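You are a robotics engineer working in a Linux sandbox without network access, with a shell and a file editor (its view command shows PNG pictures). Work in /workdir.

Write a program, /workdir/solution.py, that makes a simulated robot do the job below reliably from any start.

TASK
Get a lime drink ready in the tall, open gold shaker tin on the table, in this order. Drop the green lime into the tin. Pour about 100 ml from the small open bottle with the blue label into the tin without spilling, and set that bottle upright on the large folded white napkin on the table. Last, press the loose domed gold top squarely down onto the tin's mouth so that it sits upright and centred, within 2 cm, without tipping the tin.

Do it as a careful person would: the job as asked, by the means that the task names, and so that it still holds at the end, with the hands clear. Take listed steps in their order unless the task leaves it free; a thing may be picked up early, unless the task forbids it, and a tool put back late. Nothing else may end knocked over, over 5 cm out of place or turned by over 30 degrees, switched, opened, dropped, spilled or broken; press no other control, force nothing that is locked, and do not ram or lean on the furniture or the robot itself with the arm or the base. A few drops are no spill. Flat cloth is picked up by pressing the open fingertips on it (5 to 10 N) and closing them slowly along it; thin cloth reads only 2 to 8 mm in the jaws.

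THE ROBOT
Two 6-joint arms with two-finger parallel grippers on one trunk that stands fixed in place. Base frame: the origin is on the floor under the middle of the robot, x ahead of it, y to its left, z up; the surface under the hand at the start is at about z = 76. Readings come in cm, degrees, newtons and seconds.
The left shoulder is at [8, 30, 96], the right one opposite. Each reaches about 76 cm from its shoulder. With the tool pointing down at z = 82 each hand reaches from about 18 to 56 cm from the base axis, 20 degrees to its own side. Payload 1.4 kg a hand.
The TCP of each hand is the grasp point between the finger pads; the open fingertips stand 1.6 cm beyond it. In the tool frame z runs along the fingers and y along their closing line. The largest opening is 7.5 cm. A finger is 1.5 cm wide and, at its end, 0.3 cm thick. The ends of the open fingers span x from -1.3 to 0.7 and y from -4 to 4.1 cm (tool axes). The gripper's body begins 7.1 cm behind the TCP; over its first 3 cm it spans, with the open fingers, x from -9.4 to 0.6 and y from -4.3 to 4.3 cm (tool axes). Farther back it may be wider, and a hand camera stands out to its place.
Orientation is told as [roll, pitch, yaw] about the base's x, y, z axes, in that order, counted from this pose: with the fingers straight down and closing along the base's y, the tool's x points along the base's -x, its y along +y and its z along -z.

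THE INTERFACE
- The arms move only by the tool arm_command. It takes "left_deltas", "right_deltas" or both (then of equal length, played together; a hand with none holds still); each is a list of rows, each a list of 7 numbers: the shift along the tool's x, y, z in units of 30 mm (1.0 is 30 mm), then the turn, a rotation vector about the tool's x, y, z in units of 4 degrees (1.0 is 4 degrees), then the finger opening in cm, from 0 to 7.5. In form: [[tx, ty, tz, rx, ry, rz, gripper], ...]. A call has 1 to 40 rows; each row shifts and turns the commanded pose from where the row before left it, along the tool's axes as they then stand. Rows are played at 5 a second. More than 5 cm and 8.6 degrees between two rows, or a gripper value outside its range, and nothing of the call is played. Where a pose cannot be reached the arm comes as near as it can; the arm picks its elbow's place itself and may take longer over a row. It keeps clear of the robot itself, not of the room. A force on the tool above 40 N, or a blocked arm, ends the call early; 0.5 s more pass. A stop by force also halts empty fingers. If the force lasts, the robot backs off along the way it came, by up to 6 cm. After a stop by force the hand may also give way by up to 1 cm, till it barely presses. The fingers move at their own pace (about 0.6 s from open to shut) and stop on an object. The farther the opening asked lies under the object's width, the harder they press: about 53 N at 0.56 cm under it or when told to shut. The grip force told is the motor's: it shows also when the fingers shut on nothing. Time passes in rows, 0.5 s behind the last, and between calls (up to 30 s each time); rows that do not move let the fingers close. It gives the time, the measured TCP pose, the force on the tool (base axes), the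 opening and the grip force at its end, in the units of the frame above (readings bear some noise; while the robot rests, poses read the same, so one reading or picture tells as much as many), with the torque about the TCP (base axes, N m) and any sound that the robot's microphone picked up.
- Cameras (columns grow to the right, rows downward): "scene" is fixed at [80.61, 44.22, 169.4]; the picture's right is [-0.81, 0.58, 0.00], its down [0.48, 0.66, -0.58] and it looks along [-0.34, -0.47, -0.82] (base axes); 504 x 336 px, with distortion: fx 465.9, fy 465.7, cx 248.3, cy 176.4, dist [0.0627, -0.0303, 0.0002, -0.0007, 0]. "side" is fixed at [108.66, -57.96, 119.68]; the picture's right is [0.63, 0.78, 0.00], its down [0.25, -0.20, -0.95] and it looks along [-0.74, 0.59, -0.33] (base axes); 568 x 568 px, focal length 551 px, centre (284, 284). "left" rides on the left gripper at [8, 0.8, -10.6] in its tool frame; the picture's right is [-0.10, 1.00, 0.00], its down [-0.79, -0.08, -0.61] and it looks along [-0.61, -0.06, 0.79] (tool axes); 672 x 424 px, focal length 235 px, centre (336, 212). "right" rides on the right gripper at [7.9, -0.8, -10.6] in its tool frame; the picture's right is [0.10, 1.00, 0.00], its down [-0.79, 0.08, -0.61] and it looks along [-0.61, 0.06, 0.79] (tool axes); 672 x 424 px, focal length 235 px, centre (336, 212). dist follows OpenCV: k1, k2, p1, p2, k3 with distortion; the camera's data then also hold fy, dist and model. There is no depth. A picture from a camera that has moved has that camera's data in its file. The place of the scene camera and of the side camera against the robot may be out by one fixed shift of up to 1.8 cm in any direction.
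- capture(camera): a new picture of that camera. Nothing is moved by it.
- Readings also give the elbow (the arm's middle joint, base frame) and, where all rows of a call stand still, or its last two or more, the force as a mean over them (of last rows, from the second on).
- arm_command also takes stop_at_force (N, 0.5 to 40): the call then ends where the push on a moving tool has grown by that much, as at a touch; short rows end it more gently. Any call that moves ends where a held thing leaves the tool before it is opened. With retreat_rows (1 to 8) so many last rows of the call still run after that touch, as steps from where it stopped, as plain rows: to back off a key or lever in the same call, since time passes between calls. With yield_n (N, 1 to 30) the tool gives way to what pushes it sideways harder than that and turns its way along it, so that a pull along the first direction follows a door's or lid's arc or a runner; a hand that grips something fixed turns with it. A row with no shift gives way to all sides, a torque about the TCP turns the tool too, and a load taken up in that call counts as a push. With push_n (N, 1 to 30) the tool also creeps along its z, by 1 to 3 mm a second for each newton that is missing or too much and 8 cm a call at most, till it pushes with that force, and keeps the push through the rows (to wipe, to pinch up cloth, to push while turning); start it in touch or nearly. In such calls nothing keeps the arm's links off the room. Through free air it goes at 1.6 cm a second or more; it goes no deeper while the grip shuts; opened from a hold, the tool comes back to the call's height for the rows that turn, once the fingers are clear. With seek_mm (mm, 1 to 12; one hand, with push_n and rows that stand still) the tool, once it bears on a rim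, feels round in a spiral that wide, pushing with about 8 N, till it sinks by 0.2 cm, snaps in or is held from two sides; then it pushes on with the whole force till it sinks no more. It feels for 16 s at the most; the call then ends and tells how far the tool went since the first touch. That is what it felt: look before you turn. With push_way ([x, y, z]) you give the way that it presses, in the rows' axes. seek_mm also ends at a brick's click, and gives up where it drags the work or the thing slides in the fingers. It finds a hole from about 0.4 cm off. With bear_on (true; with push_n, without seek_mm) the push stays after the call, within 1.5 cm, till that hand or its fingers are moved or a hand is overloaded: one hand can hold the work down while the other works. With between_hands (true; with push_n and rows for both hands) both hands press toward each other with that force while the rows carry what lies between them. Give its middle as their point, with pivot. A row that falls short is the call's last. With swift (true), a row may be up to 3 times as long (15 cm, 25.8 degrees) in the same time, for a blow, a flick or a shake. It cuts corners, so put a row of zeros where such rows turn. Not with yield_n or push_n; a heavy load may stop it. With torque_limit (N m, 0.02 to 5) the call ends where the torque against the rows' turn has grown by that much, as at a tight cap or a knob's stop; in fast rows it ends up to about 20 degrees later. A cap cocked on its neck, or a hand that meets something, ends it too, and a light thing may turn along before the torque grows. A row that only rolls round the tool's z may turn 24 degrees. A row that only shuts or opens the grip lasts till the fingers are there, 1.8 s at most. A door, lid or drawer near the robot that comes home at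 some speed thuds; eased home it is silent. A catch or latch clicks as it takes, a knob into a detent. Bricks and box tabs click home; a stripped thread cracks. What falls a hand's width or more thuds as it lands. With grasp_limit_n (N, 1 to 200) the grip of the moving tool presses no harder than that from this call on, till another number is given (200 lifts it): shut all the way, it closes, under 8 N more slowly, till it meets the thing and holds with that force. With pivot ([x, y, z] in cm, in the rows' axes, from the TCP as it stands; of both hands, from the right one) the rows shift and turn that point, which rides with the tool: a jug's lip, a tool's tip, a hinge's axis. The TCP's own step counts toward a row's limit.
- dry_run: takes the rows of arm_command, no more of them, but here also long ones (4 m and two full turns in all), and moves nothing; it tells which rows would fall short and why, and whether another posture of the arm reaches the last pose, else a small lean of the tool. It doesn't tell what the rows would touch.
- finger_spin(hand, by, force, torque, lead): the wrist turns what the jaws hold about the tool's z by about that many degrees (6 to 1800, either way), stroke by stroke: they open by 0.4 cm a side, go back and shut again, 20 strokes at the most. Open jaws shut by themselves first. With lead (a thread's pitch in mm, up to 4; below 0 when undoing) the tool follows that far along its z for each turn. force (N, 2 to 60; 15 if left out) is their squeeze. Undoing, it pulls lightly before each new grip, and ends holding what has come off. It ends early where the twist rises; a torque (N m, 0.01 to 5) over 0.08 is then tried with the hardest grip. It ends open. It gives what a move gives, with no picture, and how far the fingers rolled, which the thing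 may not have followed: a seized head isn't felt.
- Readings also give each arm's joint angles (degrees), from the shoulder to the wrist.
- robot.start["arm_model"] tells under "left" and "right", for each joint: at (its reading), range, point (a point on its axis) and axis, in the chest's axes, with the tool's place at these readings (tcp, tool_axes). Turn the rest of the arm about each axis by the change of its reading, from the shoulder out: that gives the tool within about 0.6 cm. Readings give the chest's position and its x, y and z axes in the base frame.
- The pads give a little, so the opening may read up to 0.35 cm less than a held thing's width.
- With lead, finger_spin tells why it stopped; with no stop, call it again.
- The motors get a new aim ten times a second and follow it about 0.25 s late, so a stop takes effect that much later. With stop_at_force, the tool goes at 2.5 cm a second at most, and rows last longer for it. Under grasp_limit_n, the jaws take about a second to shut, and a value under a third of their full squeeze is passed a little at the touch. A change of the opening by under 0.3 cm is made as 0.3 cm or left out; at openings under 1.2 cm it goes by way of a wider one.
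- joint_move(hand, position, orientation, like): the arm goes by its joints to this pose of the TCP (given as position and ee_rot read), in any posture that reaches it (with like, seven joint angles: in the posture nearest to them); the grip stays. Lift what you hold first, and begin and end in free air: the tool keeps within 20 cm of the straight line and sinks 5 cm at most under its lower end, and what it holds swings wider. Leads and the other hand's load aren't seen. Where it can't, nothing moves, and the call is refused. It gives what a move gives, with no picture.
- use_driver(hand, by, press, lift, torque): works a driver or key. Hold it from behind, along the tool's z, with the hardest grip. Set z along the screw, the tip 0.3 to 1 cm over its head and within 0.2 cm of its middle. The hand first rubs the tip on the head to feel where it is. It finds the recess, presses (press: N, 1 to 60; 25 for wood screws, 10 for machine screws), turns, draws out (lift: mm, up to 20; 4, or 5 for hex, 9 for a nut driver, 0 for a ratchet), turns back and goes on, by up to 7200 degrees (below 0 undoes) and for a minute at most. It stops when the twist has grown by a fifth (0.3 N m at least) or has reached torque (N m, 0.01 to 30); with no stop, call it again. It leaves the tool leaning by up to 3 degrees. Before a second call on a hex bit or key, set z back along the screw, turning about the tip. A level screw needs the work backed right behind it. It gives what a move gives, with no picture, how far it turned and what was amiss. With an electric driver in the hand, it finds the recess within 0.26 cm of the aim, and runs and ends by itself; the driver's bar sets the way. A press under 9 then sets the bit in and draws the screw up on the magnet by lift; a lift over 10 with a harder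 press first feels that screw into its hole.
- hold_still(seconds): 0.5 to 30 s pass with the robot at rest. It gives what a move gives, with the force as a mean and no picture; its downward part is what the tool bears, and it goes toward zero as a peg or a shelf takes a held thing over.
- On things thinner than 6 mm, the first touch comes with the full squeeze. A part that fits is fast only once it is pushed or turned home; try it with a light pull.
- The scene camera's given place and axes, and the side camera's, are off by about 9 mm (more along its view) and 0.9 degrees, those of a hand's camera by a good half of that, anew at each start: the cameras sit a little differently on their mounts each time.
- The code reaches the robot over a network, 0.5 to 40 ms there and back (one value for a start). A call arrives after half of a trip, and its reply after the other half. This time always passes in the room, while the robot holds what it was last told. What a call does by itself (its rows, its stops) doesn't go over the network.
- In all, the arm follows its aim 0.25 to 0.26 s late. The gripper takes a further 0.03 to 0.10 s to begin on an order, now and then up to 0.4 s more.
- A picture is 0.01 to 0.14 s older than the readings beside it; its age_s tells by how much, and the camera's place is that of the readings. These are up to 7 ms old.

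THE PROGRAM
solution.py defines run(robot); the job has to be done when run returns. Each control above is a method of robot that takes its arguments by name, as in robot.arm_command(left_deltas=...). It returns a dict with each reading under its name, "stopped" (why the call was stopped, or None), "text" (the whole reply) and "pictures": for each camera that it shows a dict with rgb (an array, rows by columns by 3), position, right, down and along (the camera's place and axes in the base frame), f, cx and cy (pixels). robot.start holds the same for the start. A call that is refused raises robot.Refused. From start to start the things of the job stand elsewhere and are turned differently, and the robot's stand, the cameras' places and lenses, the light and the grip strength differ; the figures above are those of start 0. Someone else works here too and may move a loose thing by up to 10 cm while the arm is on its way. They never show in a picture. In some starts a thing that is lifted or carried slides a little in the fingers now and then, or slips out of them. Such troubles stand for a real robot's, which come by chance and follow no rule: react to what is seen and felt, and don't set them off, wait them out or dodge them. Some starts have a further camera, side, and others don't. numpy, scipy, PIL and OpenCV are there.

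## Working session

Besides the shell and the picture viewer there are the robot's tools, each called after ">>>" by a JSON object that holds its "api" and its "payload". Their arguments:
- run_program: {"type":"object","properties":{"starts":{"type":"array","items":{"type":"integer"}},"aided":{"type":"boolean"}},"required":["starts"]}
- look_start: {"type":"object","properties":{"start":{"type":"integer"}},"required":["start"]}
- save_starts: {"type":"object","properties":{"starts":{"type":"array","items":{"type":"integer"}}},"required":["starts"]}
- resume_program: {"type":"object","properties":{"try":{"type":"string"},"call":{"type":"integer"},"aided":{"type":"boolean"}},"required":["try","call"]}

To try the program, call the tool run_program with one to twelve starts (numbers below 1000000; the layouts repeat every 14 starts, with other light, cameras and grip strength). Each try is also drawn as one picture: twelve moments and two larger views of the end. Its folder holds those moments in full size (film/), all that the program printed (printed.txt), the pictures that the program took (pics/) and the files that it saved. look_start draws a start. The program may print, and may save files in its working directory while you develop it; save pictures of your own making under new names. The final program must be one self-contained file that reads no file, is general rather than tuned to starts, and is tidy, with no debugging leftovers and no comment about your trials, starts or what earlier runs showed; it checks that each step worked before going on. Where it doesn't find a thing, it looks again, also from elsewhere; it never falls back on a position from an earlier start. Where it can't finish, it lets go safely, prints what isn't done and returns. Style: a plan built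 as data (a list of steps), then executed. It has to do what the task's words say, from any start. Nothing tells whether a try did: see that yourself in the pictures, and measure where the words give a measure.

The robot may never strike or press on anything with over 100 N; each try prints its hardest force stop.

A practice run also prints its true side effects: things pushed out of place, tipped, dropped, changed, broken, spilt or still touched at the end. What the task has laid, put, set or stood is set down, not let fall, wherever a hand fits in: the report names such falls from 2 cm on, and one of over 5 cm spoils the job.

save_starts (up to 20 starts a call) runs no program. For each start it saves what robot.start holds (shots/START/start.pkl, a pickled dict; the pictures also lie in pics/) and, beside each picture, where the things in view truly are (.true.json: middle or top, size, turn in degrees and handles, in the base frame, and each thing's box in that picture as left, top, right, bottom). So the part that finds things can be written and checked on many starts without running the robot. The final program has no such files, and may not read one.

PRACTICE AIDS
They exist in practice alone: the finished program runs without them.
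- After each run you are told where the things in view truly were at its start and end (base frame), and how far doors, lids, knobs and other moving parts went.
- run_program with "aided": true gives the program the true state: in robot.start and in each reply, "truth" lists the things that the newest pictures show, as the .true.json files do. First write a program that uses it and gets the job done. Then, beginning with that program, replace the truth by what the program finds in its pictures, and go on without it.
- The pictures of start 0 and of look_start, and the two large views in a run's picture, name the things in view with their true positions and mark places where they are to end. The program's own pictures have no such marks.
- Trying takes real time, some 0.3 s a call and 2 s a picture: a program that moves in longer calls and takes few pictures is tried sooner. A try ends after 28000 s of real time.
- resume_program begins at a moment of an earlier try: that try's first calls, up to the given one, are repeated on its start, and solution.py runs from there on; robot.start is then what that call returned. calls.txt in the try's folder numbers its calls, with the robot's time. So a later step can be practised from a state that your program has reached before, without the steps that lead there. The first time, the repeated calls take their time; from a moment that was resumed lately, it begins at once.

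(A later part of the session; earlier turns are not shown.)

View /workdir/out/m1.png

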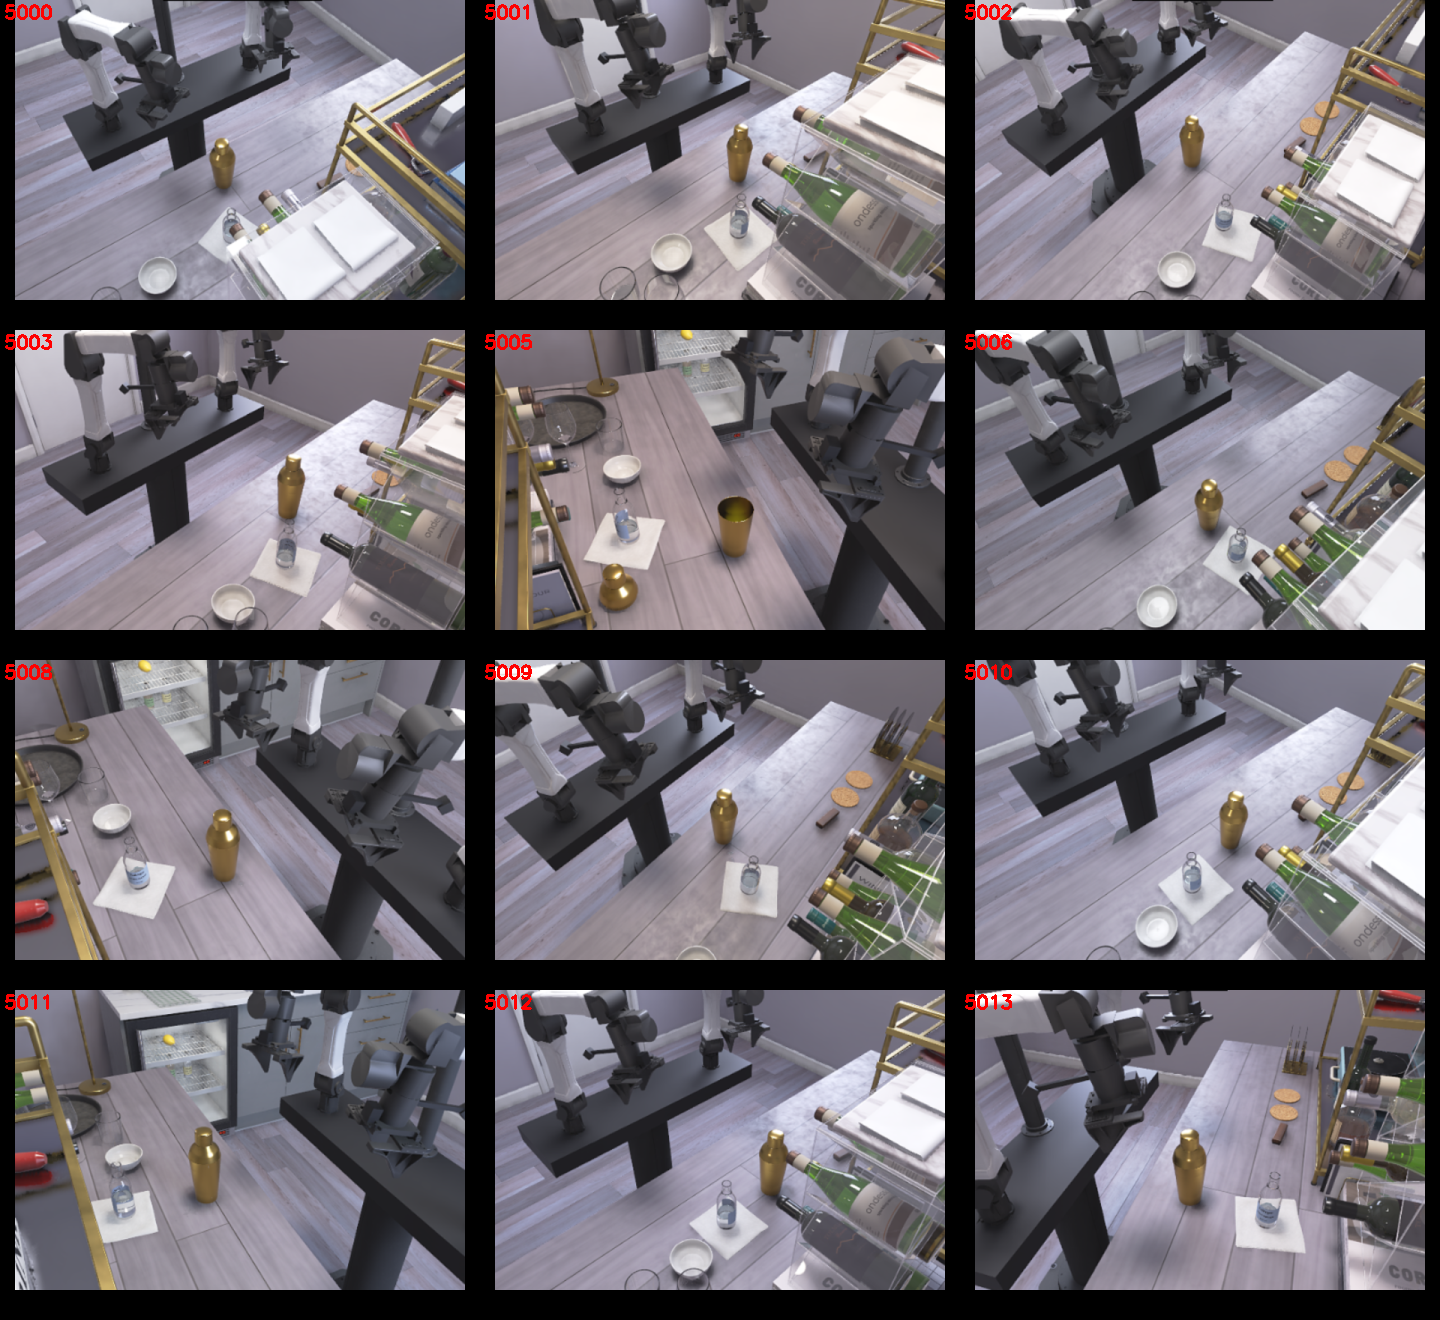

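View /workdir/out/m2.png

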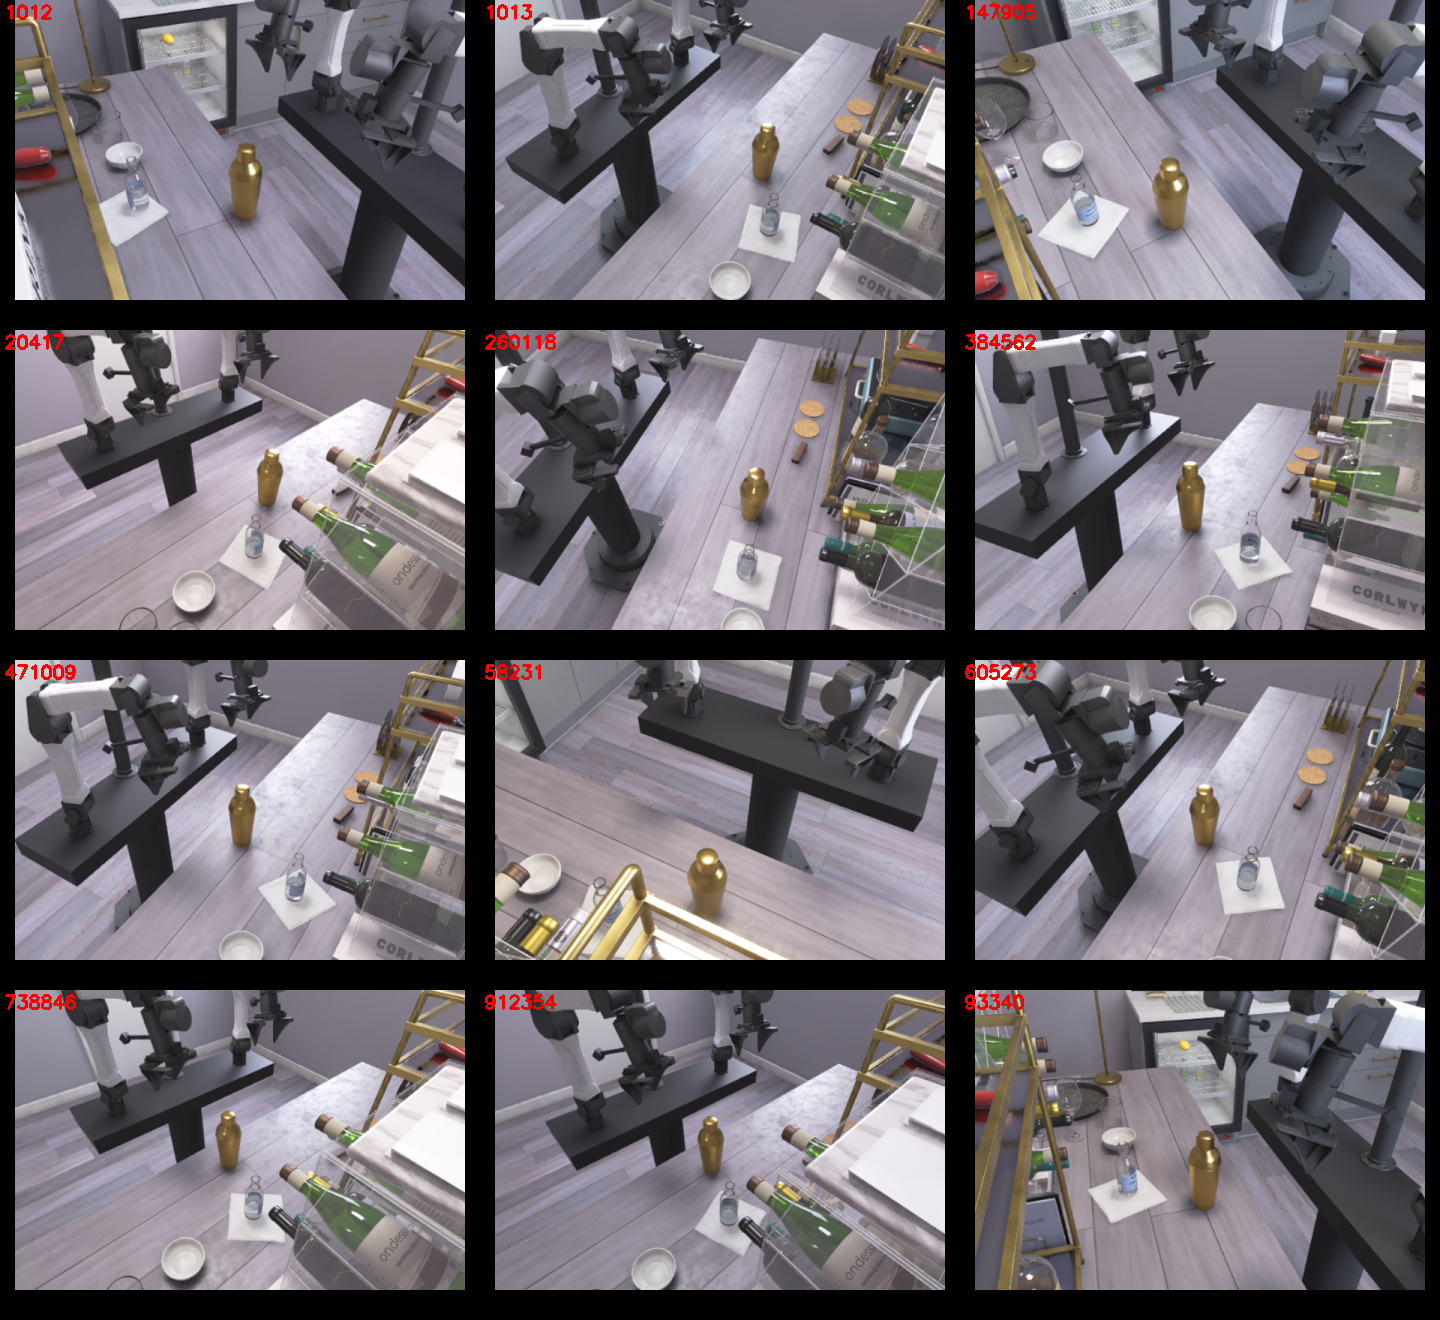

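```bash
cd /workdir && cat src/a_head.py src/b_arm.py src/c_things.py
```

```text
"""Get a lime drink ready: lime into the tin, 100 ml of soda after it, bottle onto the napkin, top onto the tin.

Things are found by fitting their known shapes to the pictures.  The same fits correct the arms' joint
offsets and the cameras' mounts, so that every move is planned in true coordinates.  The soda's level is
read from the pictures, and the bottle is tilted to the angle at which it keeps just 100 ml less.
Lengths are in cm, angles in degrees unless noted, poses are 4 x 4 matrices.
"""
import itertools
from collections import Counter
from collections.abc import Callable
from contextlib import suppress
from dataclasses import dataclass
from functools import lru_cache

import cv2
import numpy as np
from scipy.linalg import block_diag
from scipy.ndimage import uniform_filter1d
from scipy.spatial.distance import cdist
from scipy.spatial.transform import Rotation
import pickle, time  #DBG

TABLE_Z = 76.0
X, Y, Z = np.eye(3)


class Trouble(Exception):
    """A step did not work; it may be tried again."""


# ---------------------------------------------------------------------------------------------- geometry

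def pose(turn=None, place=(0, 0, 0)):
    matrix = np.eye(4)
    if turn is not None:
        matrix[:3, :3] = turn
    matrix[:3, 3] = place
    return matrix


def turned(vector):
    """Rotation matrix of a rotation vector in degrees."""
    return cv2.Rodrigues(np.radians(np.asarray(vector, float)))[0]


def turn_of(matrix):
    """Rotation vector in degrees of a rotation matrix or a pose."""
    return Rotation.from_matrix(matrix[..., :3, :3]).as_rotvec(degrees=True)


def nudge(change, about=np.zeros(3)):
    """The motion that turns by change[:3] about a point and then shifts by change[3:]."""
    turn = turned(change[:3])
    return pose(turn, about - turn @ about + change[3:])


def change_between(start, end):
    """The turn and shift, in the axes of one pose, that lead to another."""
    step = np.linalg.inv(start) @ end
    return np.r_[turn_of(step), step[:3, 3]]


def turning(axes, about, frame):
    """How a frame turns and shifts, in its own axes, per degree about each of these axes."""
    return np.c_[axes @ frame[:3, :3], np.radians(np.cross(axes, frame[:3, 3] - about)) @ frame[:3, :3]]


def nudging(pivot, frame):
    """How a frame turns and shifts, in its own axes, per unit of a nudge in the axes of another."""
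    axes = pivot[:3, :3].T
    return np.vstack([turning(axes, pivot[:3, 3], frame), np.c_[np.zeros((3, 3)), axes @ frame[:3, :3]]])


def moved(matrix, points):
    return np.asarray(points) @ matrix[:3, :3].T + matrix[:3, 3]


def shifted(matrix, by):
    return pose(place=by) @ matrix


def unit(vectors):
    return vectors / (np.linalg.norm(vectors, axis=-1, keepdims=True) + 1e-12)


def heading(vector):
    return np.degrees(np.arctan2(vector[1], vector[0]))


def level(azimuth):
    """The level unit vector with this heading."""
    return turned(Z * azimuth) @ X


def lean_of(matrix):
    """Angle between a thing's axis and the vertical."""
    return np.degrees(np.arccos(np.clip(matrix[2, 2], -1, 1)))


def aimed(azimuth, dip, roll=0.0):
    """Tool axes with the fingers pointing along a heading and so far below the horizon."""
    return turned(Z * azimuth) @ turned(Y * (90 + dip)) @ turned(Z * roll)


def line(start, end, spacing=1.5):
    """Poses on the straight way from one pose to another, without the first."""
    turn = turn_of(start[:3, :3].T @ end[:3, :3])
    shift = end[:3, 3] - start[:3, 3]
    count = int(max(np.linalg.norm(shift) / spacing, np.linalg.norm(turn) / (3 * spacing))) + 1
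    return np.array([pose(start[:3, :3] @ turned(turn * k), start[:3, 3] + shift * k)
                     for k in np.arange(1, count + 1) / count])


# ---------------------------------------------------------------------------------------------- the arms

FULL_OPENING = 7.5
FINGERTIPS = np.array([0.0, 0.0, 1.6])
JOINT_STIFFNESS = np.array([80.0, 80.0, 80.0, 10.0, 10.0, 10.0])      # N m per radian
HOME = np.array([20.0, 0.0, 80.0, 85.0, 0.0, 0.0])
# Likely size of an arm's errors: six joint offsets, its foot's tilt and shift, its camera's turn and shift.
ARM_DOUBT = np.array([0.6, 0.5, 0.6, 3.0, 2.0, 2.0] + [0.2, 0.2, 0.01] + [0.35] * 3 + [0.4] * 3 + [0.5] * 3)


def camera_pose(picture):
    u, _, v = np.linalg.svd(np.array([picture["right"], picture["down"], picture["along"]], float).T)
    return pose(u @ v, picture["position"])


def read_pose(reading, hand):
    turn = Rotation.from_euler("xyz", reading[hand + "_ee_rot"], degrees=True).as_matrix()
    return pose(turn @ aimed(0, 90), reading[hand + "_position"])


class Arm:
    """One arm's geometry, the errors found in it, and what it holds.

    Joint values are base swing, shoulder, elbow, wrist pitch, wrist yaw and roll, as the motors read them.
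    """

    def __init__(self, hand, start):
        model = start["arm_model"][hand]
        points = np.array(model["point"]) + start["chest position"]
        foot, shoulder, elbow, wrist = points[[0, 1, 3, 4]]
        tool = read_pose(start, hand)
        self.hand = hand
        self.inward = -np.sign(foot[1])
        self.foot = np.array([foot[0], foot[1], shoulder[2]])
        self.shoulder = np.linalg.norm((shoulder - foot)[:2])
        self.upper, self.fore = np.linalg.norm(elbow - shoulder), np.linalg.norm(wrist - elbow)
        bend = np.degrees(np.arccos(unit(elbow - shoulder) @ unit(wrist - elbow)))
        self.crook = model["at"][3] - bend
        self.link = 7.4
        self.tcp = np.array([4.42, 0.0, 16.6])
        ranges = np.array(model["range"])[[1, 3, 4, 5, 6]] - np.array([0, 0, 0, 90, 0])[:, None]
        self.limits = np.vstack([[-100, 100], ranges])
        self.limits[2, 0] = self.crook + 10
        self.rated_mount = np.linalg.inv(tool) @ camera_pose(start["pictures"][hand])
        self.rest = self.inverse(tool)
        self.home = HOME * [self.inward, 1, 1, 1, 1, 1]
        self.set_errors(np.zeros(len(ARM_DOUBT)))
        self.command = tool                 # the pose that the motors were last told
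        self.target = self.rest             # the joint values that this was meant to give
        self.joints = self.rest             # the joint values last read
        self.trim = np.zeros(6)             # what is added to a target against friction and sag
        self.load = np.zeros(3)             # the force that the tool is expected to bear ...
        self.load_point = np.zeros(3)       # ... at this point of the tool
        self.grip = self.opening = FULL_OPENING
        self.held = None
        self.width = 0.0                    # of what is held, where it was gripped
        self.slipped = False                # whether that has slid far in the fingers, or out of them
        self.tint = None                    # the table's colour in this arm's camera

    def chain(self, joints):
        """Tool poses, joint axes and points on the axes of an arm without errors."""
        swing, shoulder, elbow, pitch, yaw, roll = np.radians(np.moveaxis(joints, -1, 0))[..., None]
        out = np.cos(swing) * X + np.sin(swing) * Y
        across = np.cos(swing) * Y - np.sin(swing) * X

        def leaning(angle):
            return np.sin(angle) * out + np.cos(angle) * Z

        at_shoulder = self.foot + self.shoulder * out
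        at_elbow = at_shoulder + self.upper * leaning(shoulder)
        at_pitch = at_elbow + self.fore * leaning(shoulder + elbow - np.radians(self.crook))
        ahead, under = leaning(shoulder + elbow + pitch), leaning(shoulder + elbow + pitch + np.pi / 2)
        at_yaw = at_pitch + self.link * ahead
        along = np.cos(yaw) * ahead + np.sin(yaw) * across
        side = np.cos(yaw) * across - np.sin(yaw) * ahead
        tool = np.zeros(out.shape[:-1] + (4, 4))
        tool[..., :3, :3] = np.stack([np.cos(roll) * under + np.sin(roll) * side,
                                      np.cos(roll) * side - np.sin(roll) * under, along], -1)
        tool[..., :3, 3] = at_yaw + tool[..., :3, :3] @ self.tcp
        tool[..., 3, 3] = 1
        axes = np.stack([Z + 0 * out, across, across, across, -under, along], -2)
        points = np.stack([self.foot + 0 * out, at_shoulder, at_elbow, at_pitch, at_yaw, at_yaw], -2)
        return tool, axes, points

    def inverse(self, tool):
        """Joint values for tool poses of an arm without errors; NaN out of reach."""
        def dot(a, b):
            return (a * b).sum(-1)

        along = tool[..., :3, 2]
        at_yaw = tool[..., :3, 3] - tool[..., :3, :3] @ self.tcp - self.foot
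        out = unit(at_yaw * [1, 1, 0])
        across = np.cross(Z, out)
        ahead = unit(along - dot(along, across)[..., None] * across)
        wrist = at_yaw - self.link * ahead - self.shoulder * out
        cosine = (dot(wrist, wrist) - self.upper ** 2 - self.fore ** 2) / (2 * self.upper * self.fore)
        bend = np.arccos(np.where(np.abs(cosine) <= 1, cosine, np.nan))
        shoulder = (np.arctan2(dot(wrist, out), wrist[..., 2])
                    - np.arctan2(self.fore * np.sin(bend), self.upper + self.fore * np.cos(bend)))
        elbow = bend + np.radians(self.crook)
        pitch = (np.arctan2(dot(ahead, out), ahead[..., 2]) - shoulder - elbow + np.pi) % (2 * np.pi) - np.pi
        under = np.cross(across, ahead)
        roll = np.arctan2(dot(tool[..., :3, 0], np.cross(along, under)), dot(tool[..., :3, 0], under))
        return np.degrees(np.stack([np.arctan2(out[..., 1], out[..., 0]), shoulder, elbow, pitch,
                                    np.arcsin(np.clip(dot(along, across), -1, 1)), roll], -1))

    def set_errors(self, errors):
        """The joint offsets are counted so that they turn the tool at its rest pose without shifting it."""
        self.errors = errors
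        drift = (self.chain(self.rest + errors[:6])[0] - self.chain(self.rest)[0])[:3, 3]
        self.stand = shifted(nudge(errors[6:12], self.foot), -drift)
        self.mount = nudge(errors[12:], FINGERTIPS) @ self.rated_mount

    def tool(self, joints=None):
        """Where the tool truly is at these joint values, by default at the present ones."""
        return self.stand @ self.chain((self.joints if joints is None else joints) + self.errors[:6])[0]

    def solve(self, tool):
        """The joint values at which the tool truly has these poses."""
        return self.inverse(np.linalg.inv(self.stand) @ tool) - self.errors[:6]

    def slopes(self, frame):
        """How a frame that rides with the camera would move with each of the errors."""
        tool, axes, points = self.chain(self.joints + self.errors[:6])
        rest, rest_axes, rest_points = self.chain(self.rest + self.errors[:6])
        drift = np.radians(np.cross(rest_axes, rest[:3, 3] - rest_points)) @ frame[:3, :3]
        return np.vstack([turning(axes, moved(self.stand, points), frame) - np.c_[np.zeros((6, 3)), drift],
                          nudging(pose(place=self.foot), frame),
                          nudging(self.stand @ tool @ pose(place=FINGERTIPS), frame)])

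    def sag(self, joints):
        """How far the soft joints give way under the expected load."""
        tool, axes, points = self.chain(joints)
        lever = (tool[..., :3, :3] @ self.load_point + tool[..., :3, 3])[..., None, :] - points
        return np.degrees((np.cross(lever, self.load) * axes).sum(-1) / 100 / JOINT_STIFFNESS)

    def slack(self, joints):
        """The least room that any joint has left to its limit; very low out of reach."""
        room = np.minimum(joints - self.limits[:, 0], self.limits[:, 1] - joints).min(-1)
        return np.nan_to_num(room, nan=-90.0)

    def from_upper_arm(self, joints, points):
        """How far points are from the upper arm's axis, for each set of joint values."""
        ends = moved(self.stand, self.chain(joints + self.errors[:6])[2][..., None, 1:3, :])
        offsets, along = points - ends[..., 0, :], unit(ends[..., 1, :] - ends[..., 0, :])
        return np.linalg.norm(offsets - along * (offsets * along).sum(-1, keepdims=True).clip(0, self.upper), axis=-1)

    def looking(self, eye, spot, roll=0.0):
        """The tool pose that has the camera at a place, and a spot in the free part of its picture."""
        sight = np.asarray(spot, float) - eye
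        turn = aimed(heading(sight), np.degrees(np.arcsin(-unit(sight)[2]))) @ turned(Z * roll) @ turned(Y * 20)
        return pose(turn, eye - turn @ self.mount[:3, 3])


# ---------------------------------------------------------------------------------------------- the things

def lathed(*profile):
    """Points on the rings (radius, height) of a turned body."""
    around = np.exp(2j * np.pi * np.arange(48) / 48)
    return np.vstack([np.c_[r * around.real, r * around.imag, np.full(48, z)] for r, z in profile])


@dataclass(frozen=True, eq=False)
class Shape:
    """A kind of thing, standing on the origin."""
    parts: tuple            # clouds of points whose convex hulls make it up
    drums: tuple            # (radius, height) of upright cylinders that enclose it
    twist: float = 0.0      # how well, if at all, its outline shows how it is turned about its axis
    rings: tuple = ()       # for glass, (radius, height, faintness) of the lines that show within its outline

    @property
    def height(self):
        return max(part[:, 2].max() for part in self.parts)


LABEL = (2.4, 7.4)          # heights of the edges of the bottle's label, which goes half way round
BALL = lathed(*[(np.sin(a), 1 - np.cos(a)) for a in np.linspace(0.05, np.pi - 0.05, 17)])
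TOP = (lathed((4.0, 0), (4.0, 0.9)),
       lathed((4.24, 0.9), (4.26, 1.1), (4.08, 2.2), (3.76, 3.25), (3.15, 4.35), (2.5, 5.15), (2.0, 5.7)),
       lathed((2.25, 5.7), (2.25, 8.65), (2.05, 9.0), (1.2, 9.26), (0.1, 9.33)))
LYING = pose(turned(Y * 104.5), (-4.07, 0, 4.45))       # the top on its side, with its cap toward x
TOPS = ("fallen top", "top")
SHAPES = {
    "tin": Shape((lathed((2.95, 0), (3.06, 0.15), (3.08, 0.8), (4.17, 14.1), (4.13, 14.2)),), ((4.2, 14.2),)),
    "top": Shape(TOP, ((4.3, 3.3), (3.5, 5.0), (2.3, 9.3))),
    "fallen top": Shape(tuple(moved(LYING, part) for part in TOP), ((5.6, 8.4),), twist=2.0),
    "lime": Shape((BALL * [2.9, 2.4, 2.3],), ((2.9, 4.6),), twist=15.0),
    "bottle": Shape((lathed((2.68, 0.1), (2.68, 9.6), (2.35, 10.7), (1.45, 12.8)), lathed((1.18, 12.8), (1.18, 16.2))),
                    ((2.7, 11.5), (1.6, 16.2)),
                    rings=((1.15, 16.25, 2), (1.15, 13.1, 2), (2.7, LABEL[1], 3), (2.7, LABEL[0], 4), (2.6, 0.8, 3))),
    "napkin": Shape((np.array(list(itertools.product((-8.2, 8.2), (-8.2, 8.2), (0, 0.4)))),), (), twist=1.0),
}


@dataclass(eq=False)
class Thing:
    """A thing for as long as it stays in one place: in the base frame, or in the tool frame of its holder."""
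    kind: str
    place: np.ndarray
    holder: Arm = None
    lost: bool = False      # it was last known here, but has to be looked for

    def pose(self):
        return self.holder.tool() @ self.place if self.holder else self.place

    def on_tin(self):
        return self.kind == "top" and not self.holder and self.place[2, 3] > TABLE_Z + 8


LINK_BALLS = 8              # so many balls fill the forearm and the wrist


def gripper_balls(opening):
    """Balls (x, y, z, radius) in the tool frame that fill the hand and its camera."""
    finger = [(-0.3, -0.1, 0.8, 0.9), (-0.7, 0.0, -1.3, 1.4), (-1.0, 0.4, -3.7, 1.7), (-3.7, 0.2, -4.2, 1.8),
              (-0.3, 1.5, -6.0, 1.3), (-3.0, 0.8, -6.2, 1.8), (-5.6, 0.3, -6.2, 1.8), (-8.2, 0.0, -6.0, 1.8)]
    fingers = [(x, side * (opening / 2 + y), z, r) for side in (-1, 1) for x, y, z, r in finger]
    plate = [(x, y, -8.4, 1.8) for x in (-1.0, -4.4, -7.8) for y in (-2.7, 0, 2.7)]
    motors = [(-4.4, 0, z, 3.2) for z in (-11, -14, -17)]
    camera = [(1.0, 0, -13.0, 1.5), (4.5, 0, -12.5, 1.6), (8.8, 0, -11.7, 2.1)]
    return np.array(fingers + plate + motors + camera)


def arm_balls(arm, joints, opening=None, bare=False):
    """Middles and radii of balls that fill the hand, unless bare what it holds, and the arm up to its elbow."""
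    balls = gripper_balls(arm.opening if opening is None else opening)
    if arm.held and not bare:
        fill = [(0, 0, z, r) for r, height in SHAPES[arm.held.kind].drums
                for z in np.linspace(min(r, height / 2), max(height - r, height / 2), 4)]
        balls = np.vstack([balls, np.c_[moved(arm.held.place, np.array(fill)[:, :3]), np.array(fill)[:, 3]]])
    tool, axes, points = arm.chain(joints + arm.errors[:6])
    hand = balls[:, :3] @ np.swapaxes(tool[..., :3, :3], -1, -2) + tool[..., None, :3, 3]
    elbow, pitch, yaw = (points[..., k, :] for k in (2, 3, 4))
    links = [elbow + (pitch - elbow) * k for k in np.linspace(0, 1, LINK_BALLS - 2)]
    links += [yaw + axes[..., 4, :] * 6.5, (pitch + yaw) / 2 + axes[..., 4, :] * 5]
    middles = np.concatenate([hand, np.stack(links, -2)], -2)
    return moved(arm.stand, middles), np.r_[balls[:, 3], np.full(LINK_BALLS, 4.0)]
```

```bash
cd /workdir && cat src/g_skills.py
```

```text
# ---------------------------------------------------------------------------------------------- handling

@dataclass(frozen=True)
class Grasp:
    point: tuple            # on the thing
    dips: tuple             # how far below the horizon the fingers may point, the best first
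    widths: tuple           # the least and greatest opening that mean that it is well gripped
    force: float
    weight: float           # N, roughly
    turns: tuple = ()       # for each dip, the fingers' heading against the thing's, unless any will do


GRASPS = {
    "lime": Grasp((0, 0, 2.5), (70, 80, 60, 50, 42), (3.8, 6.2), 18, 0.6),
    "bottle": Grasp((0, 0, 8.4), (20,), (4.7, 5.8), 200, 3.0),
    "top": Grasp((0, 0, 7.6), (60, 50, 40, 32, 25), (3.9, 4.9), 200, 0.7),
    "fallen top": Grasp((3.3, 0, 2.6), (110, 102, 94, 80, 70, 63, 80, 68, 55, 45, 38), (3.9, 4.9), 200, 0.7,
                        turns=(0,) * 6 + (180,) * 5),
}
LIFT = 10.0
# Where the right camera goes, what it looks at and how it is rolled; the left one mirrors it.
LOOKOUTS = [((30, -38, 110), (58, -8, 78), 30), ((24, -16, 108), (62, -12, 78), -30),
            ((34, -18, 112), (66, -14, 78), 30), ((24, -40, 104), (44, -16, 78), 0),
            ((20, -12, 108), (42, -22, 78), 0), ((38, -42, 104), (58, -14, 78), 0)]
JUST_GRIPPED = (0.7, 1.2, 0.7, 0.3, 0.08, 0.3)
LOAD_DOUBT = np.r_[0.05, 0.1, 0.1, 0.25, 0.1, 0.1, np.zeros(12)]        # per newton that a hand takes up


def headings(arm, spot, most=80, step=10):
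    """Headings from which a hand might come at a spot."""
    return heading(spot - arm.foot) + np.arange(-most, most + 1, step)


def carrying(place, spot, azimuth):
    """The tool pose that has a held thing upright on a spot, with the fingers pointing along a heading."""
    inverse = np.linalg.inv(place)
    return pose(turned(Z * (azimuth + 90 - heading(inverse[:3, 1]))), spot) @ inverse


def ways_out(tool):
    """Directions in which open fingers can leave what they are round, or come to it: backward and upward."""
    dip = heading([tool[:3, 2] @ level(heading(tool[:3, 1]) - 90), -tool[2, 2]])
    return [-tool[:3, :3] @ turned(Y * angle) @ Z for angle in (-13, 65 - dip)]


class Hands:
    """Finding, taking and setting down things."""

    def __init__(self, robot):
        self.rig = Rig(robot)
        self.scene = Scene(self.rig)
        self.arms, self.things = list(self.rig.arms.values()), self.rig.things
        self.wanted = ["tin", "top", "lime", "bottle", "napkin"]        # the things that should be in sight
        self.sightings = Counter()          # how many pictures have shown each
        self.view = None                    # the last picture
        self.taken_from = {}                # for each arm: where its load stood, and its joint values over there
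        self.front = np.inf                 # the least x at which a thing has been seen to stand

    def spot(self, kind):
        return self.things[kind].pose()[:3, 3].copy()

    def known(self, kind):
        return kind in self.things and not self.things[kind].lost

    def standing(self, kind):
        return self.known(kind) and not self.things[kind].holder

    def nearest(self, kind):
        """The arms, the one nearer to a thing first."""
        return sorted(self.arms, key=lambda arm: np.linalg.norm(self.spot(kind) - arm.foot))

    def look(self, arm):
        self.view, seen = self.scene.look(arm, self.wanted)
        self.sightings.update(seen)
        return seen

    def parked(self):
        return all(np.abs(arm.target - arm.home).max() < 1 for arm in self.arms)

    def park(self, arm):
        if not arm.held:
            self.rig.travel(arm, arm.home)
            if np.abs(arm.joints - arm.target).max() > 1.3:
                self.rig.restate(arm)

    def unfold(self):
        """Straight up from the start pose, for nothing is known yet of what stands near."""
        for arm in self.arms:
            self.rig.glide(arm, shifted(arm.tool(), Z * max(100 - arm.tool()[2, 3], 0)), pace=4)
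            self.rig.follow(arm, joint_line(arm.target, arm.home))

    def survey(self, kinds, least=0, enough=all):
        """Look over the table from one place after another, and at least so many, till enough things are found."""
        for number, lookout in enumerate([None] + LOOKOUTS):
            for arm in [arm for arm in self.arms if not arm.held]:
                if number >= least and enough(map(self.known, kinds)):
                    return
                joints = arm.home
                if lookout:
                    eye, spot = np.array(lookout[:2]) * [1, arm.inward, 1]
                    joints = arm.solve(arm.looking(eye, spot, lookout[2] * arm.inward))
                self.park(self.rig.other(arm))
                if self.rig.route(arm, joints) is not None:
                    self.rig.travel(arm, joints)
                    self.look(arm)
                    self.park(arm)
        if not enough(map(self.known, kinds)):
            raise Trouble(f"the {' and the '.join(kind for kind in kinds if not self.known(kind))} cannot be found")

    def viewpoints(self, arm, kind, elevations=(40, 30, 50), distance=27.0, azimuth=None):
        """Joint values from which an arm's camera sees a thing freely, the best first."""
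        height = SHAPES[kind].height
        middle = moved(self.things[kind].pose(), Z * height / 2)
        azimuth = (heading(middle - arm.foot) if azimuth is None else azimuth) + 20 * np.sin(2.2 * self.rig.setbacks)
        other = self.rig.other(arm)
        in_the_way, radii = arm_balls(other, other.joints, bare=other.held is self.things[kind])
        tools, costs = [], []
        options = itertools.product(headings(arm, middle, 70), enumerate(elevations), (0, 6, 12))
        for course, (rank, elevation), more in options:
            eye = middle - aimed(course, elevation)[:, 2] * (distance + more)
            across = np.cross(Z, level(course))
            marks = middle + np.array([-3 * across, 3 * across, -0.4 * height * Z, 0.5 * height * Z])
            sights = np.linspace(eye, marks, 16)
            blocked = (self.rig.gap(sights, (kind, "table")) < 0) | (
                np.linalg.norm(sights[:, :, None] - in_the_way, axis=-1) < radii).any(-1)
            tools.append([arm.looking(eye, middle)])
            costs.append(1.5 * blocked.any(0).sum() + 0.3 * rank + 0.1 * more
                         + 0.03 * abs((course - azimuth + 180) % 360 - 180))
        scores = self.rig.rate(arm, tools, room=3) - costs
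        return [arm.solve(tools[k][0]) for k in np.argsort(-scores) if np.isfinite(scores[k])]

    def inspect(self, arm, kind, **how):
        """Go and look at a thing, if need be from a second place; tells whether it was seen."""
        tried = []
        for joints in self.viewpoints(arm, kind, **how)[:25]:
            if len(tried) < 2 and all(np.abs(joints - other).max() > 25 for other in tried):
                if self.rig.route(arm, joints) is not None:
                    tried.append(joints)
                    self.rig.travel(arm, joints)
                    if kind in self.look(arm):
                        return True
        return False

    def locate(self, kind, arm, **how):
        """Make sure where a thing is now, if possible with this arm's camera."""
        self.survey([kind])
        self.park(self.rig.other(arm))
        if not self.inspect(arm, kind, **how) and kind not in self.look(self.rig.other(arm)):
            self.things[kind].lost = True
            self.survey([kind])

    def confirm(self, kind, arm, expected, must_see=True):
        """Raise unless a thing that an arm is coming to is still where it was expected.

        Once that has failed for want of a view time and again, it is enough that it is not seen elsewhere.
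        """
        watcher = self.rig.other(arm)
        seen = kind in self.look(arm) + self.look(watcher)
        if not seen:
            seen = self.inspect(watcher, kind)
            self.park(watcher)
        if np.linalg.norm(self.spot(kind) - expected) > 1.2:
            raise Trouble(f"the {kind} is no longer where it was")
        if must_see and not seen and self.rig.setbacks < 3:
            raise Trouble(f"the {kind} cannot be seen")

    def grasp_pose(self, kind, turn):
        return pose(turn, moved(self.things[kind].place, GRASPS[kind].point))

    def grasp_turns(self, arm, kind, rank):
        """The tool axes with which a thing might be gripped at one of its dips."""
        grasp = GRASPS[kind]
        if not grasp.turns:
            return [aimed(azimuth, grasp.dips[rank]) for azimuth in headings(arm, self.spot(kind), 100, 5)]
        axis = (self.things[kind].place @ LYING)[:3, 2]
        return [turned(axis * lean) @ aimed(heading(axis) + grasp.turns[rank] + skew, grasp.dips[rank])
                for skew in (0, -8, 8) for lean in (0, -13, 13)]

    def choose_grasp(self, kind, onward):
        """The arm, tool axes and way out for a grasp; onward rates what the arm could then do with the thing."""
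        options, place = [], self.things[kind].place
        for arm, rank in itertools.product(self.arms, range(len(GRASPS[kind].dips))):
            grasps = [self.grasp_pose(kind, turn) for turn in self.grasp_turns(arm, kind, rank)]
            choices = [(grasp, way, 0.3 * number) for grasp in grasps for number, way in enumerate(ways_out(grasp))]
            series = [[shifted(grasp, way * distance) for distance in (8, 6, 4, 2, 0)]
                      + [shifted(grasp, Z * height) for height in (3, 6, LIFT)] for grasp, way, _ in choices]
            scores = self.rig.rate(arm, series, (kind, "table", "arm"), FULL_OPENING) - 0.15 * rank
            scores -= [cost + 3 * abs(grasp[2, 1]) + bool(SHAPES[kind].twist) * (grasp[:3, 1] @ place[:3, 0]) ** 2
                       for grasp, _, cost in choices]
            if np.isfinite(scores.max()):
                grasp, way, _ = choices[scores.argmax()]
                ease = max(onward(arm, np.linalg.inv(grasp) @ place), -30)
                options.append((scores.max() + ease, arm, grasp[:3, :3], way))
        if not options:
            raise Trouble(f"the {kind} cannot be gripped where it stands")
        return max(options, key=lambda option: option[0])[1:]

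    def reach_for(self, kind, onward):
        """Bring the open fingers round a thing in short moves, looking after each; gives the arm."""
        self.survey([kind])
        looked = []
        while True:
            arm, turn, way = self.choose_grasp(kind, onward)
            if arm in looked:
                break
            self.locate(kind, arm, azimuth=heading(turn[:, 1]) - 90)
            looked.append(arm)
        DEBUG.say("grasp", kind, arm.hand, round(heading(turn[:, 1]) - 90), round(np.degrees(np.arcsin(-turn[2, 2]))), way)  #DBG
        self.park(self.rig.other(arm))
        expected = self.spot(kind)

        def short_of_it(distance):
            return shifted(self.grasp_pose(kind, turn), way * distance)

        far, near = np.isfinite(self.rig.rate(arm, [[short_of_it(12)], [short_of_it(10)]], ("table",)))
        distances = ([12, 8] if far and near else [10 if near else 8]) + [4.5, 2, 0]
        self.rig.travel(arm, arm.solve(short_of_it(distances[0])))
        for distance in distances:
            self.rig.glide(arm, short_of_it(distance))
            if distance == 0:
                self.rig.settle(arm)
            self.scene.loosen(kind, [0, 0, 0, 0.1, 0.1, 0])
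            self.confirm(kind, arm, expected)
            if not np.isfinite(self.rig.rate(arm, [line(arm.tool(), short_of_it(0))], (kind, "table"), room=0)[0]):
                raise Trouble(f"something is in the way to the {kind}")
        return arm

    def grip(self, arm, kind):
        grasp = GRASPS[kind]
        self.rig.set_grip(arm, 0.0, grasp.force)
        if not grasp.widths[0] < arm.opening < grasp.widths[1]:
            self.things[kind].lost = True
            raise Trouble(f"the fingers did not close on the {kind}")

    def count_as_held(self, arm, kind, place):
        """Note what an arm holds, and how: the pads centre it and set its axis square to their closing line."""
        grasp = GRASPS[kind]
        middle, axis = moved(place, grasp.point), place[:3, 2]
        DEBUG.say("gripped", kind, arm.opening, "off centre", middle, "square", np.degrees(axis[1]).round(2))  #DBG
        place = nudge(np.r_[np.degrees(np.cross(axis, -Y * axis[1])), -Y * middle[1]], middle) @ place
        self.scene.put(kind, place, arm, np.add(JUST_GRIPPED, [0, 0, SHAPES[kind].twist, 0, 0, 0]))
        arm.width, arm.slipped = arm.opening, False
        arm.load, arm.load_point = -Z * grasp.weight, moved(place, Z * 0.4 * SHAPES[kind].height)

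    def hold(self, kind, onward):
        """The arm that holds a thing, which is picked up if need be."""
        if kind in self.things and self.things[kind].holder:
            return self.things[kind].holder
        arm = self.reach_for(kind, onward)
        self.taken_from[arm] = self.spot(kind), arm.solve(shifted(arm.tool(), Z * LIFT))
        self.grip(arm, kind)
        self.count_as_held(arm, kind, np.linalg.inv(arm.tool()) @ self.things[kind].place)
        self.scene.loosen(arm.hand, LOAD_DOUBT * GRASPS[kind].weight)
        self.rig.glide(arm, shifted(arm.tool(arm.target), Z * LIFT))
        self.look(arm)
        return arm

    def best_placing(self, arm, place, spots, ignore=()):
        """The ease, spot and heading with which an arm can best put down what it holds so; early spots are better."""
        options = [(number, azimuth, way) for number, spot in enumerate(spots)
                   for azimuth in headings(arm, spot, 70, 5) for way in (0, 1)]
        tools = [carrying(place, spots[number], azimuth) for number, azimuth, _ in options]
        series = [[shifted(tool, Z * height) for height in (6, 3, 0)]
                  + [shifted(tool, ways_out(tool)[way] * distance) for distance in (2, 4, 8)]
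                  for tool, (_, _, way) in zip(tools, options)]
        scores = self.rig.rate(arm, series, ignore + ("load", "arm"), FULL_OPENING)
        scores -= [0.4 * number + 0.3 * way for number, _, way in options]
        number, azimuth, _ = options[scores.argmax()]
        return scores.max(), spots[number], azimuth

    def open_hand(self, arm):
        if arm.grip < FULL_OPENING:
            self.rig.set_grip(arm, min(arm.opening + 0.6, FULL_OPENING))
            self.rig.set_grip(arm, FULL_OPENING)

    def withdraw(self, arm):
        """Open the fingers and draw them back from what they are round."""
        self.open_hand(arm)
        tool = arm.tool(arm.target)
        near = tuple(kind for kind in self.things if np.linalg.norm((tool[:3, 3] - self.spot(kind))[:2]) < 6.5
                     and tool[2, 3] < self.spot(kind)[2] + SHAPES[kind].height + 3)
        if near:
            series = [[shifted(tool, way * distance * share) for share in (0.25, 0.5, 1)]
                      for distance in (8, 4) for way in ways_out(tool) + [Z]]
            scores = self.rig.rate(arm, series, near + ("table",), room=0) - [0, 0.3, 1, 5, 5, 5]
            if np.isfinite(scores.max()):
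                self.rig.glide(arm, series[scores.argmax()][-1])

    def let_go(self, arm, height):
        """Hand the weight over to what the thing stands on, which is so high, and open the fingers."""
        kind = arm.held.kind
        arm.load = np.zeros(3)
        self.rig.relax(arm)
        DEBUG.say("let go", kind, self.spot(kind), round(lean_of(arm.held.pose()), 1), DEBUG.truth(self, kind))  #DBG
        standing = pose(turned(Z * heading(arm.held.pose()[:3, 0])), (*self.spot(kind)[:2], height))
        self.scene.put(kind, standing, doubt=(0.3, 0.3, 0.3 + 2 * SHAPES[kind].twist, 0.6, 0.6, 0.2))
        self.scene.loosen(arm.hand, LOAD_DOUBT * GRASPS[kind].weight)
        self.open_hand(arm)

    def set_down(self, arm, spot, azimuth, check=lambda: None):
        """Stand what an arm holds upright on a spot; check is called on the way down."""
        def above(height):
            return carrying(arm.held.place, spot + Z * height, azimuth)

        self.rig.travel(arm, arm.solve(above(6)))
        check()
        self.rig.glide(arm, above(2))
        self.rig.settle(arm, 0.25)
        check()
        self.rig.glide(arm, above(0.5), pace=0.4)
        self.rig.lower(arm, 3)
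        self.let_go(arm, spot[2])
        self.withdraw(arm)

    def free_spots(self, *first):
        """Those of these spots that are free, and then roomy ones that are sure to be on the table."""
        def room(spot):
            return min(np.linalg.norm((spot - thing.place[:3, 3])[:2]) - 6 * (kind == "napkin")
                       for kind, thing in self.things.items() if not thing.holder)

        grid = np.array(list(itertools.product(self.front + np.arange(3, 16, 3), range(-24, 25, 4), [TABLE_Z])))
        spots = [*first, *sorted(grid, key=lambda spot: 0.25 * abs(spot[1]) - min(room(spot), 17))]
        return [spot for spot in spots if room(spot) > 9]

    def put_aside(self, arm, *first):
        """Stand what an arm holds on a free spot, if possible on one of these."""
        self.park(self.rig.other(arm))
        ease, spot, azimuth = self.best_placing(arm, arm.held.place, self.free_spots(*first)[:10])
        if not np.isfinite(ease):
            raise Trouble(f"there is no room to put the {arm.held.kind} down")
        self.set_down(arm, spot, azimuth)

    def need_reach(self, arm, ease, goal):
        """Where an arm cannot take what it holds to its goal, put it down to be gripped anew."""
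        if not np.isfinite(ease):
            self.put_aside(arm)
            raise Trouble(f"the {goal} is out of the {arm.hand} arm's reach")

    def abandon(self, arm):
        """Put a thing back where it came from, by feel, unless it has fallen; it must then be looked for."""
        thing, (spot, above) = arm.held, self.taken_from[arm]
        with suppress(Trouble):
            self.rig.wait(1)
            if arm.opening > 1.5:
                if np.linalg.norm((self.spot(thing.kind) - spot)[:2]) > 2:
                    lowest = Z * (GRASPS[thing.kind].point[2] - SHAPES[thing.kind].height)
                    thing.place = thing.place @ pose(place=lowest)
                    self.rig.travel(arm, above)
                self.rig.lower(arm, (arm.tool() - arm.tool(above))[2, 3] + LIFT + 2)
        self.let_go(arm, TABLE_Z)
        self.things[thing.kind].lost = True

    def stand_by(self, arm):
        """Hold a thing over where it came from, or every other time higher and straight ahead, to free the view."""
        joints = self.taken_from[arm][1]
        if self.rig.setbacks % 2:
            joints = arm.solve(shifted(arm.tool(np.r_[0, joints[1:]]), Z * 6))
        self.rig.travel(arm, joints)

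    def recover(self):
        """Deal with what has slipped, and bring the hands back out of the way."""
        for arm in self.arms * 2:
            with suppress(Trouble):
                if arm.held and arm.slipped:
                    self.abandon(arm)
                if arm.held:
                    self.stand_by(arm)
                elif self.things:
                    self.withdraw(arm)
                    self.park(arm)

    def give_up(self):
        """Put back whatever is held, and bring the hands clear."""
        for arm in self.arms:
            with suppress(Trouble):
                if arm.held:
                    self.put_aside(arm, self.taken_from[arm][0])
            with suppress(Trouble):
                if arm.held:
                    self.abandon(arm)
        self.recover()
```

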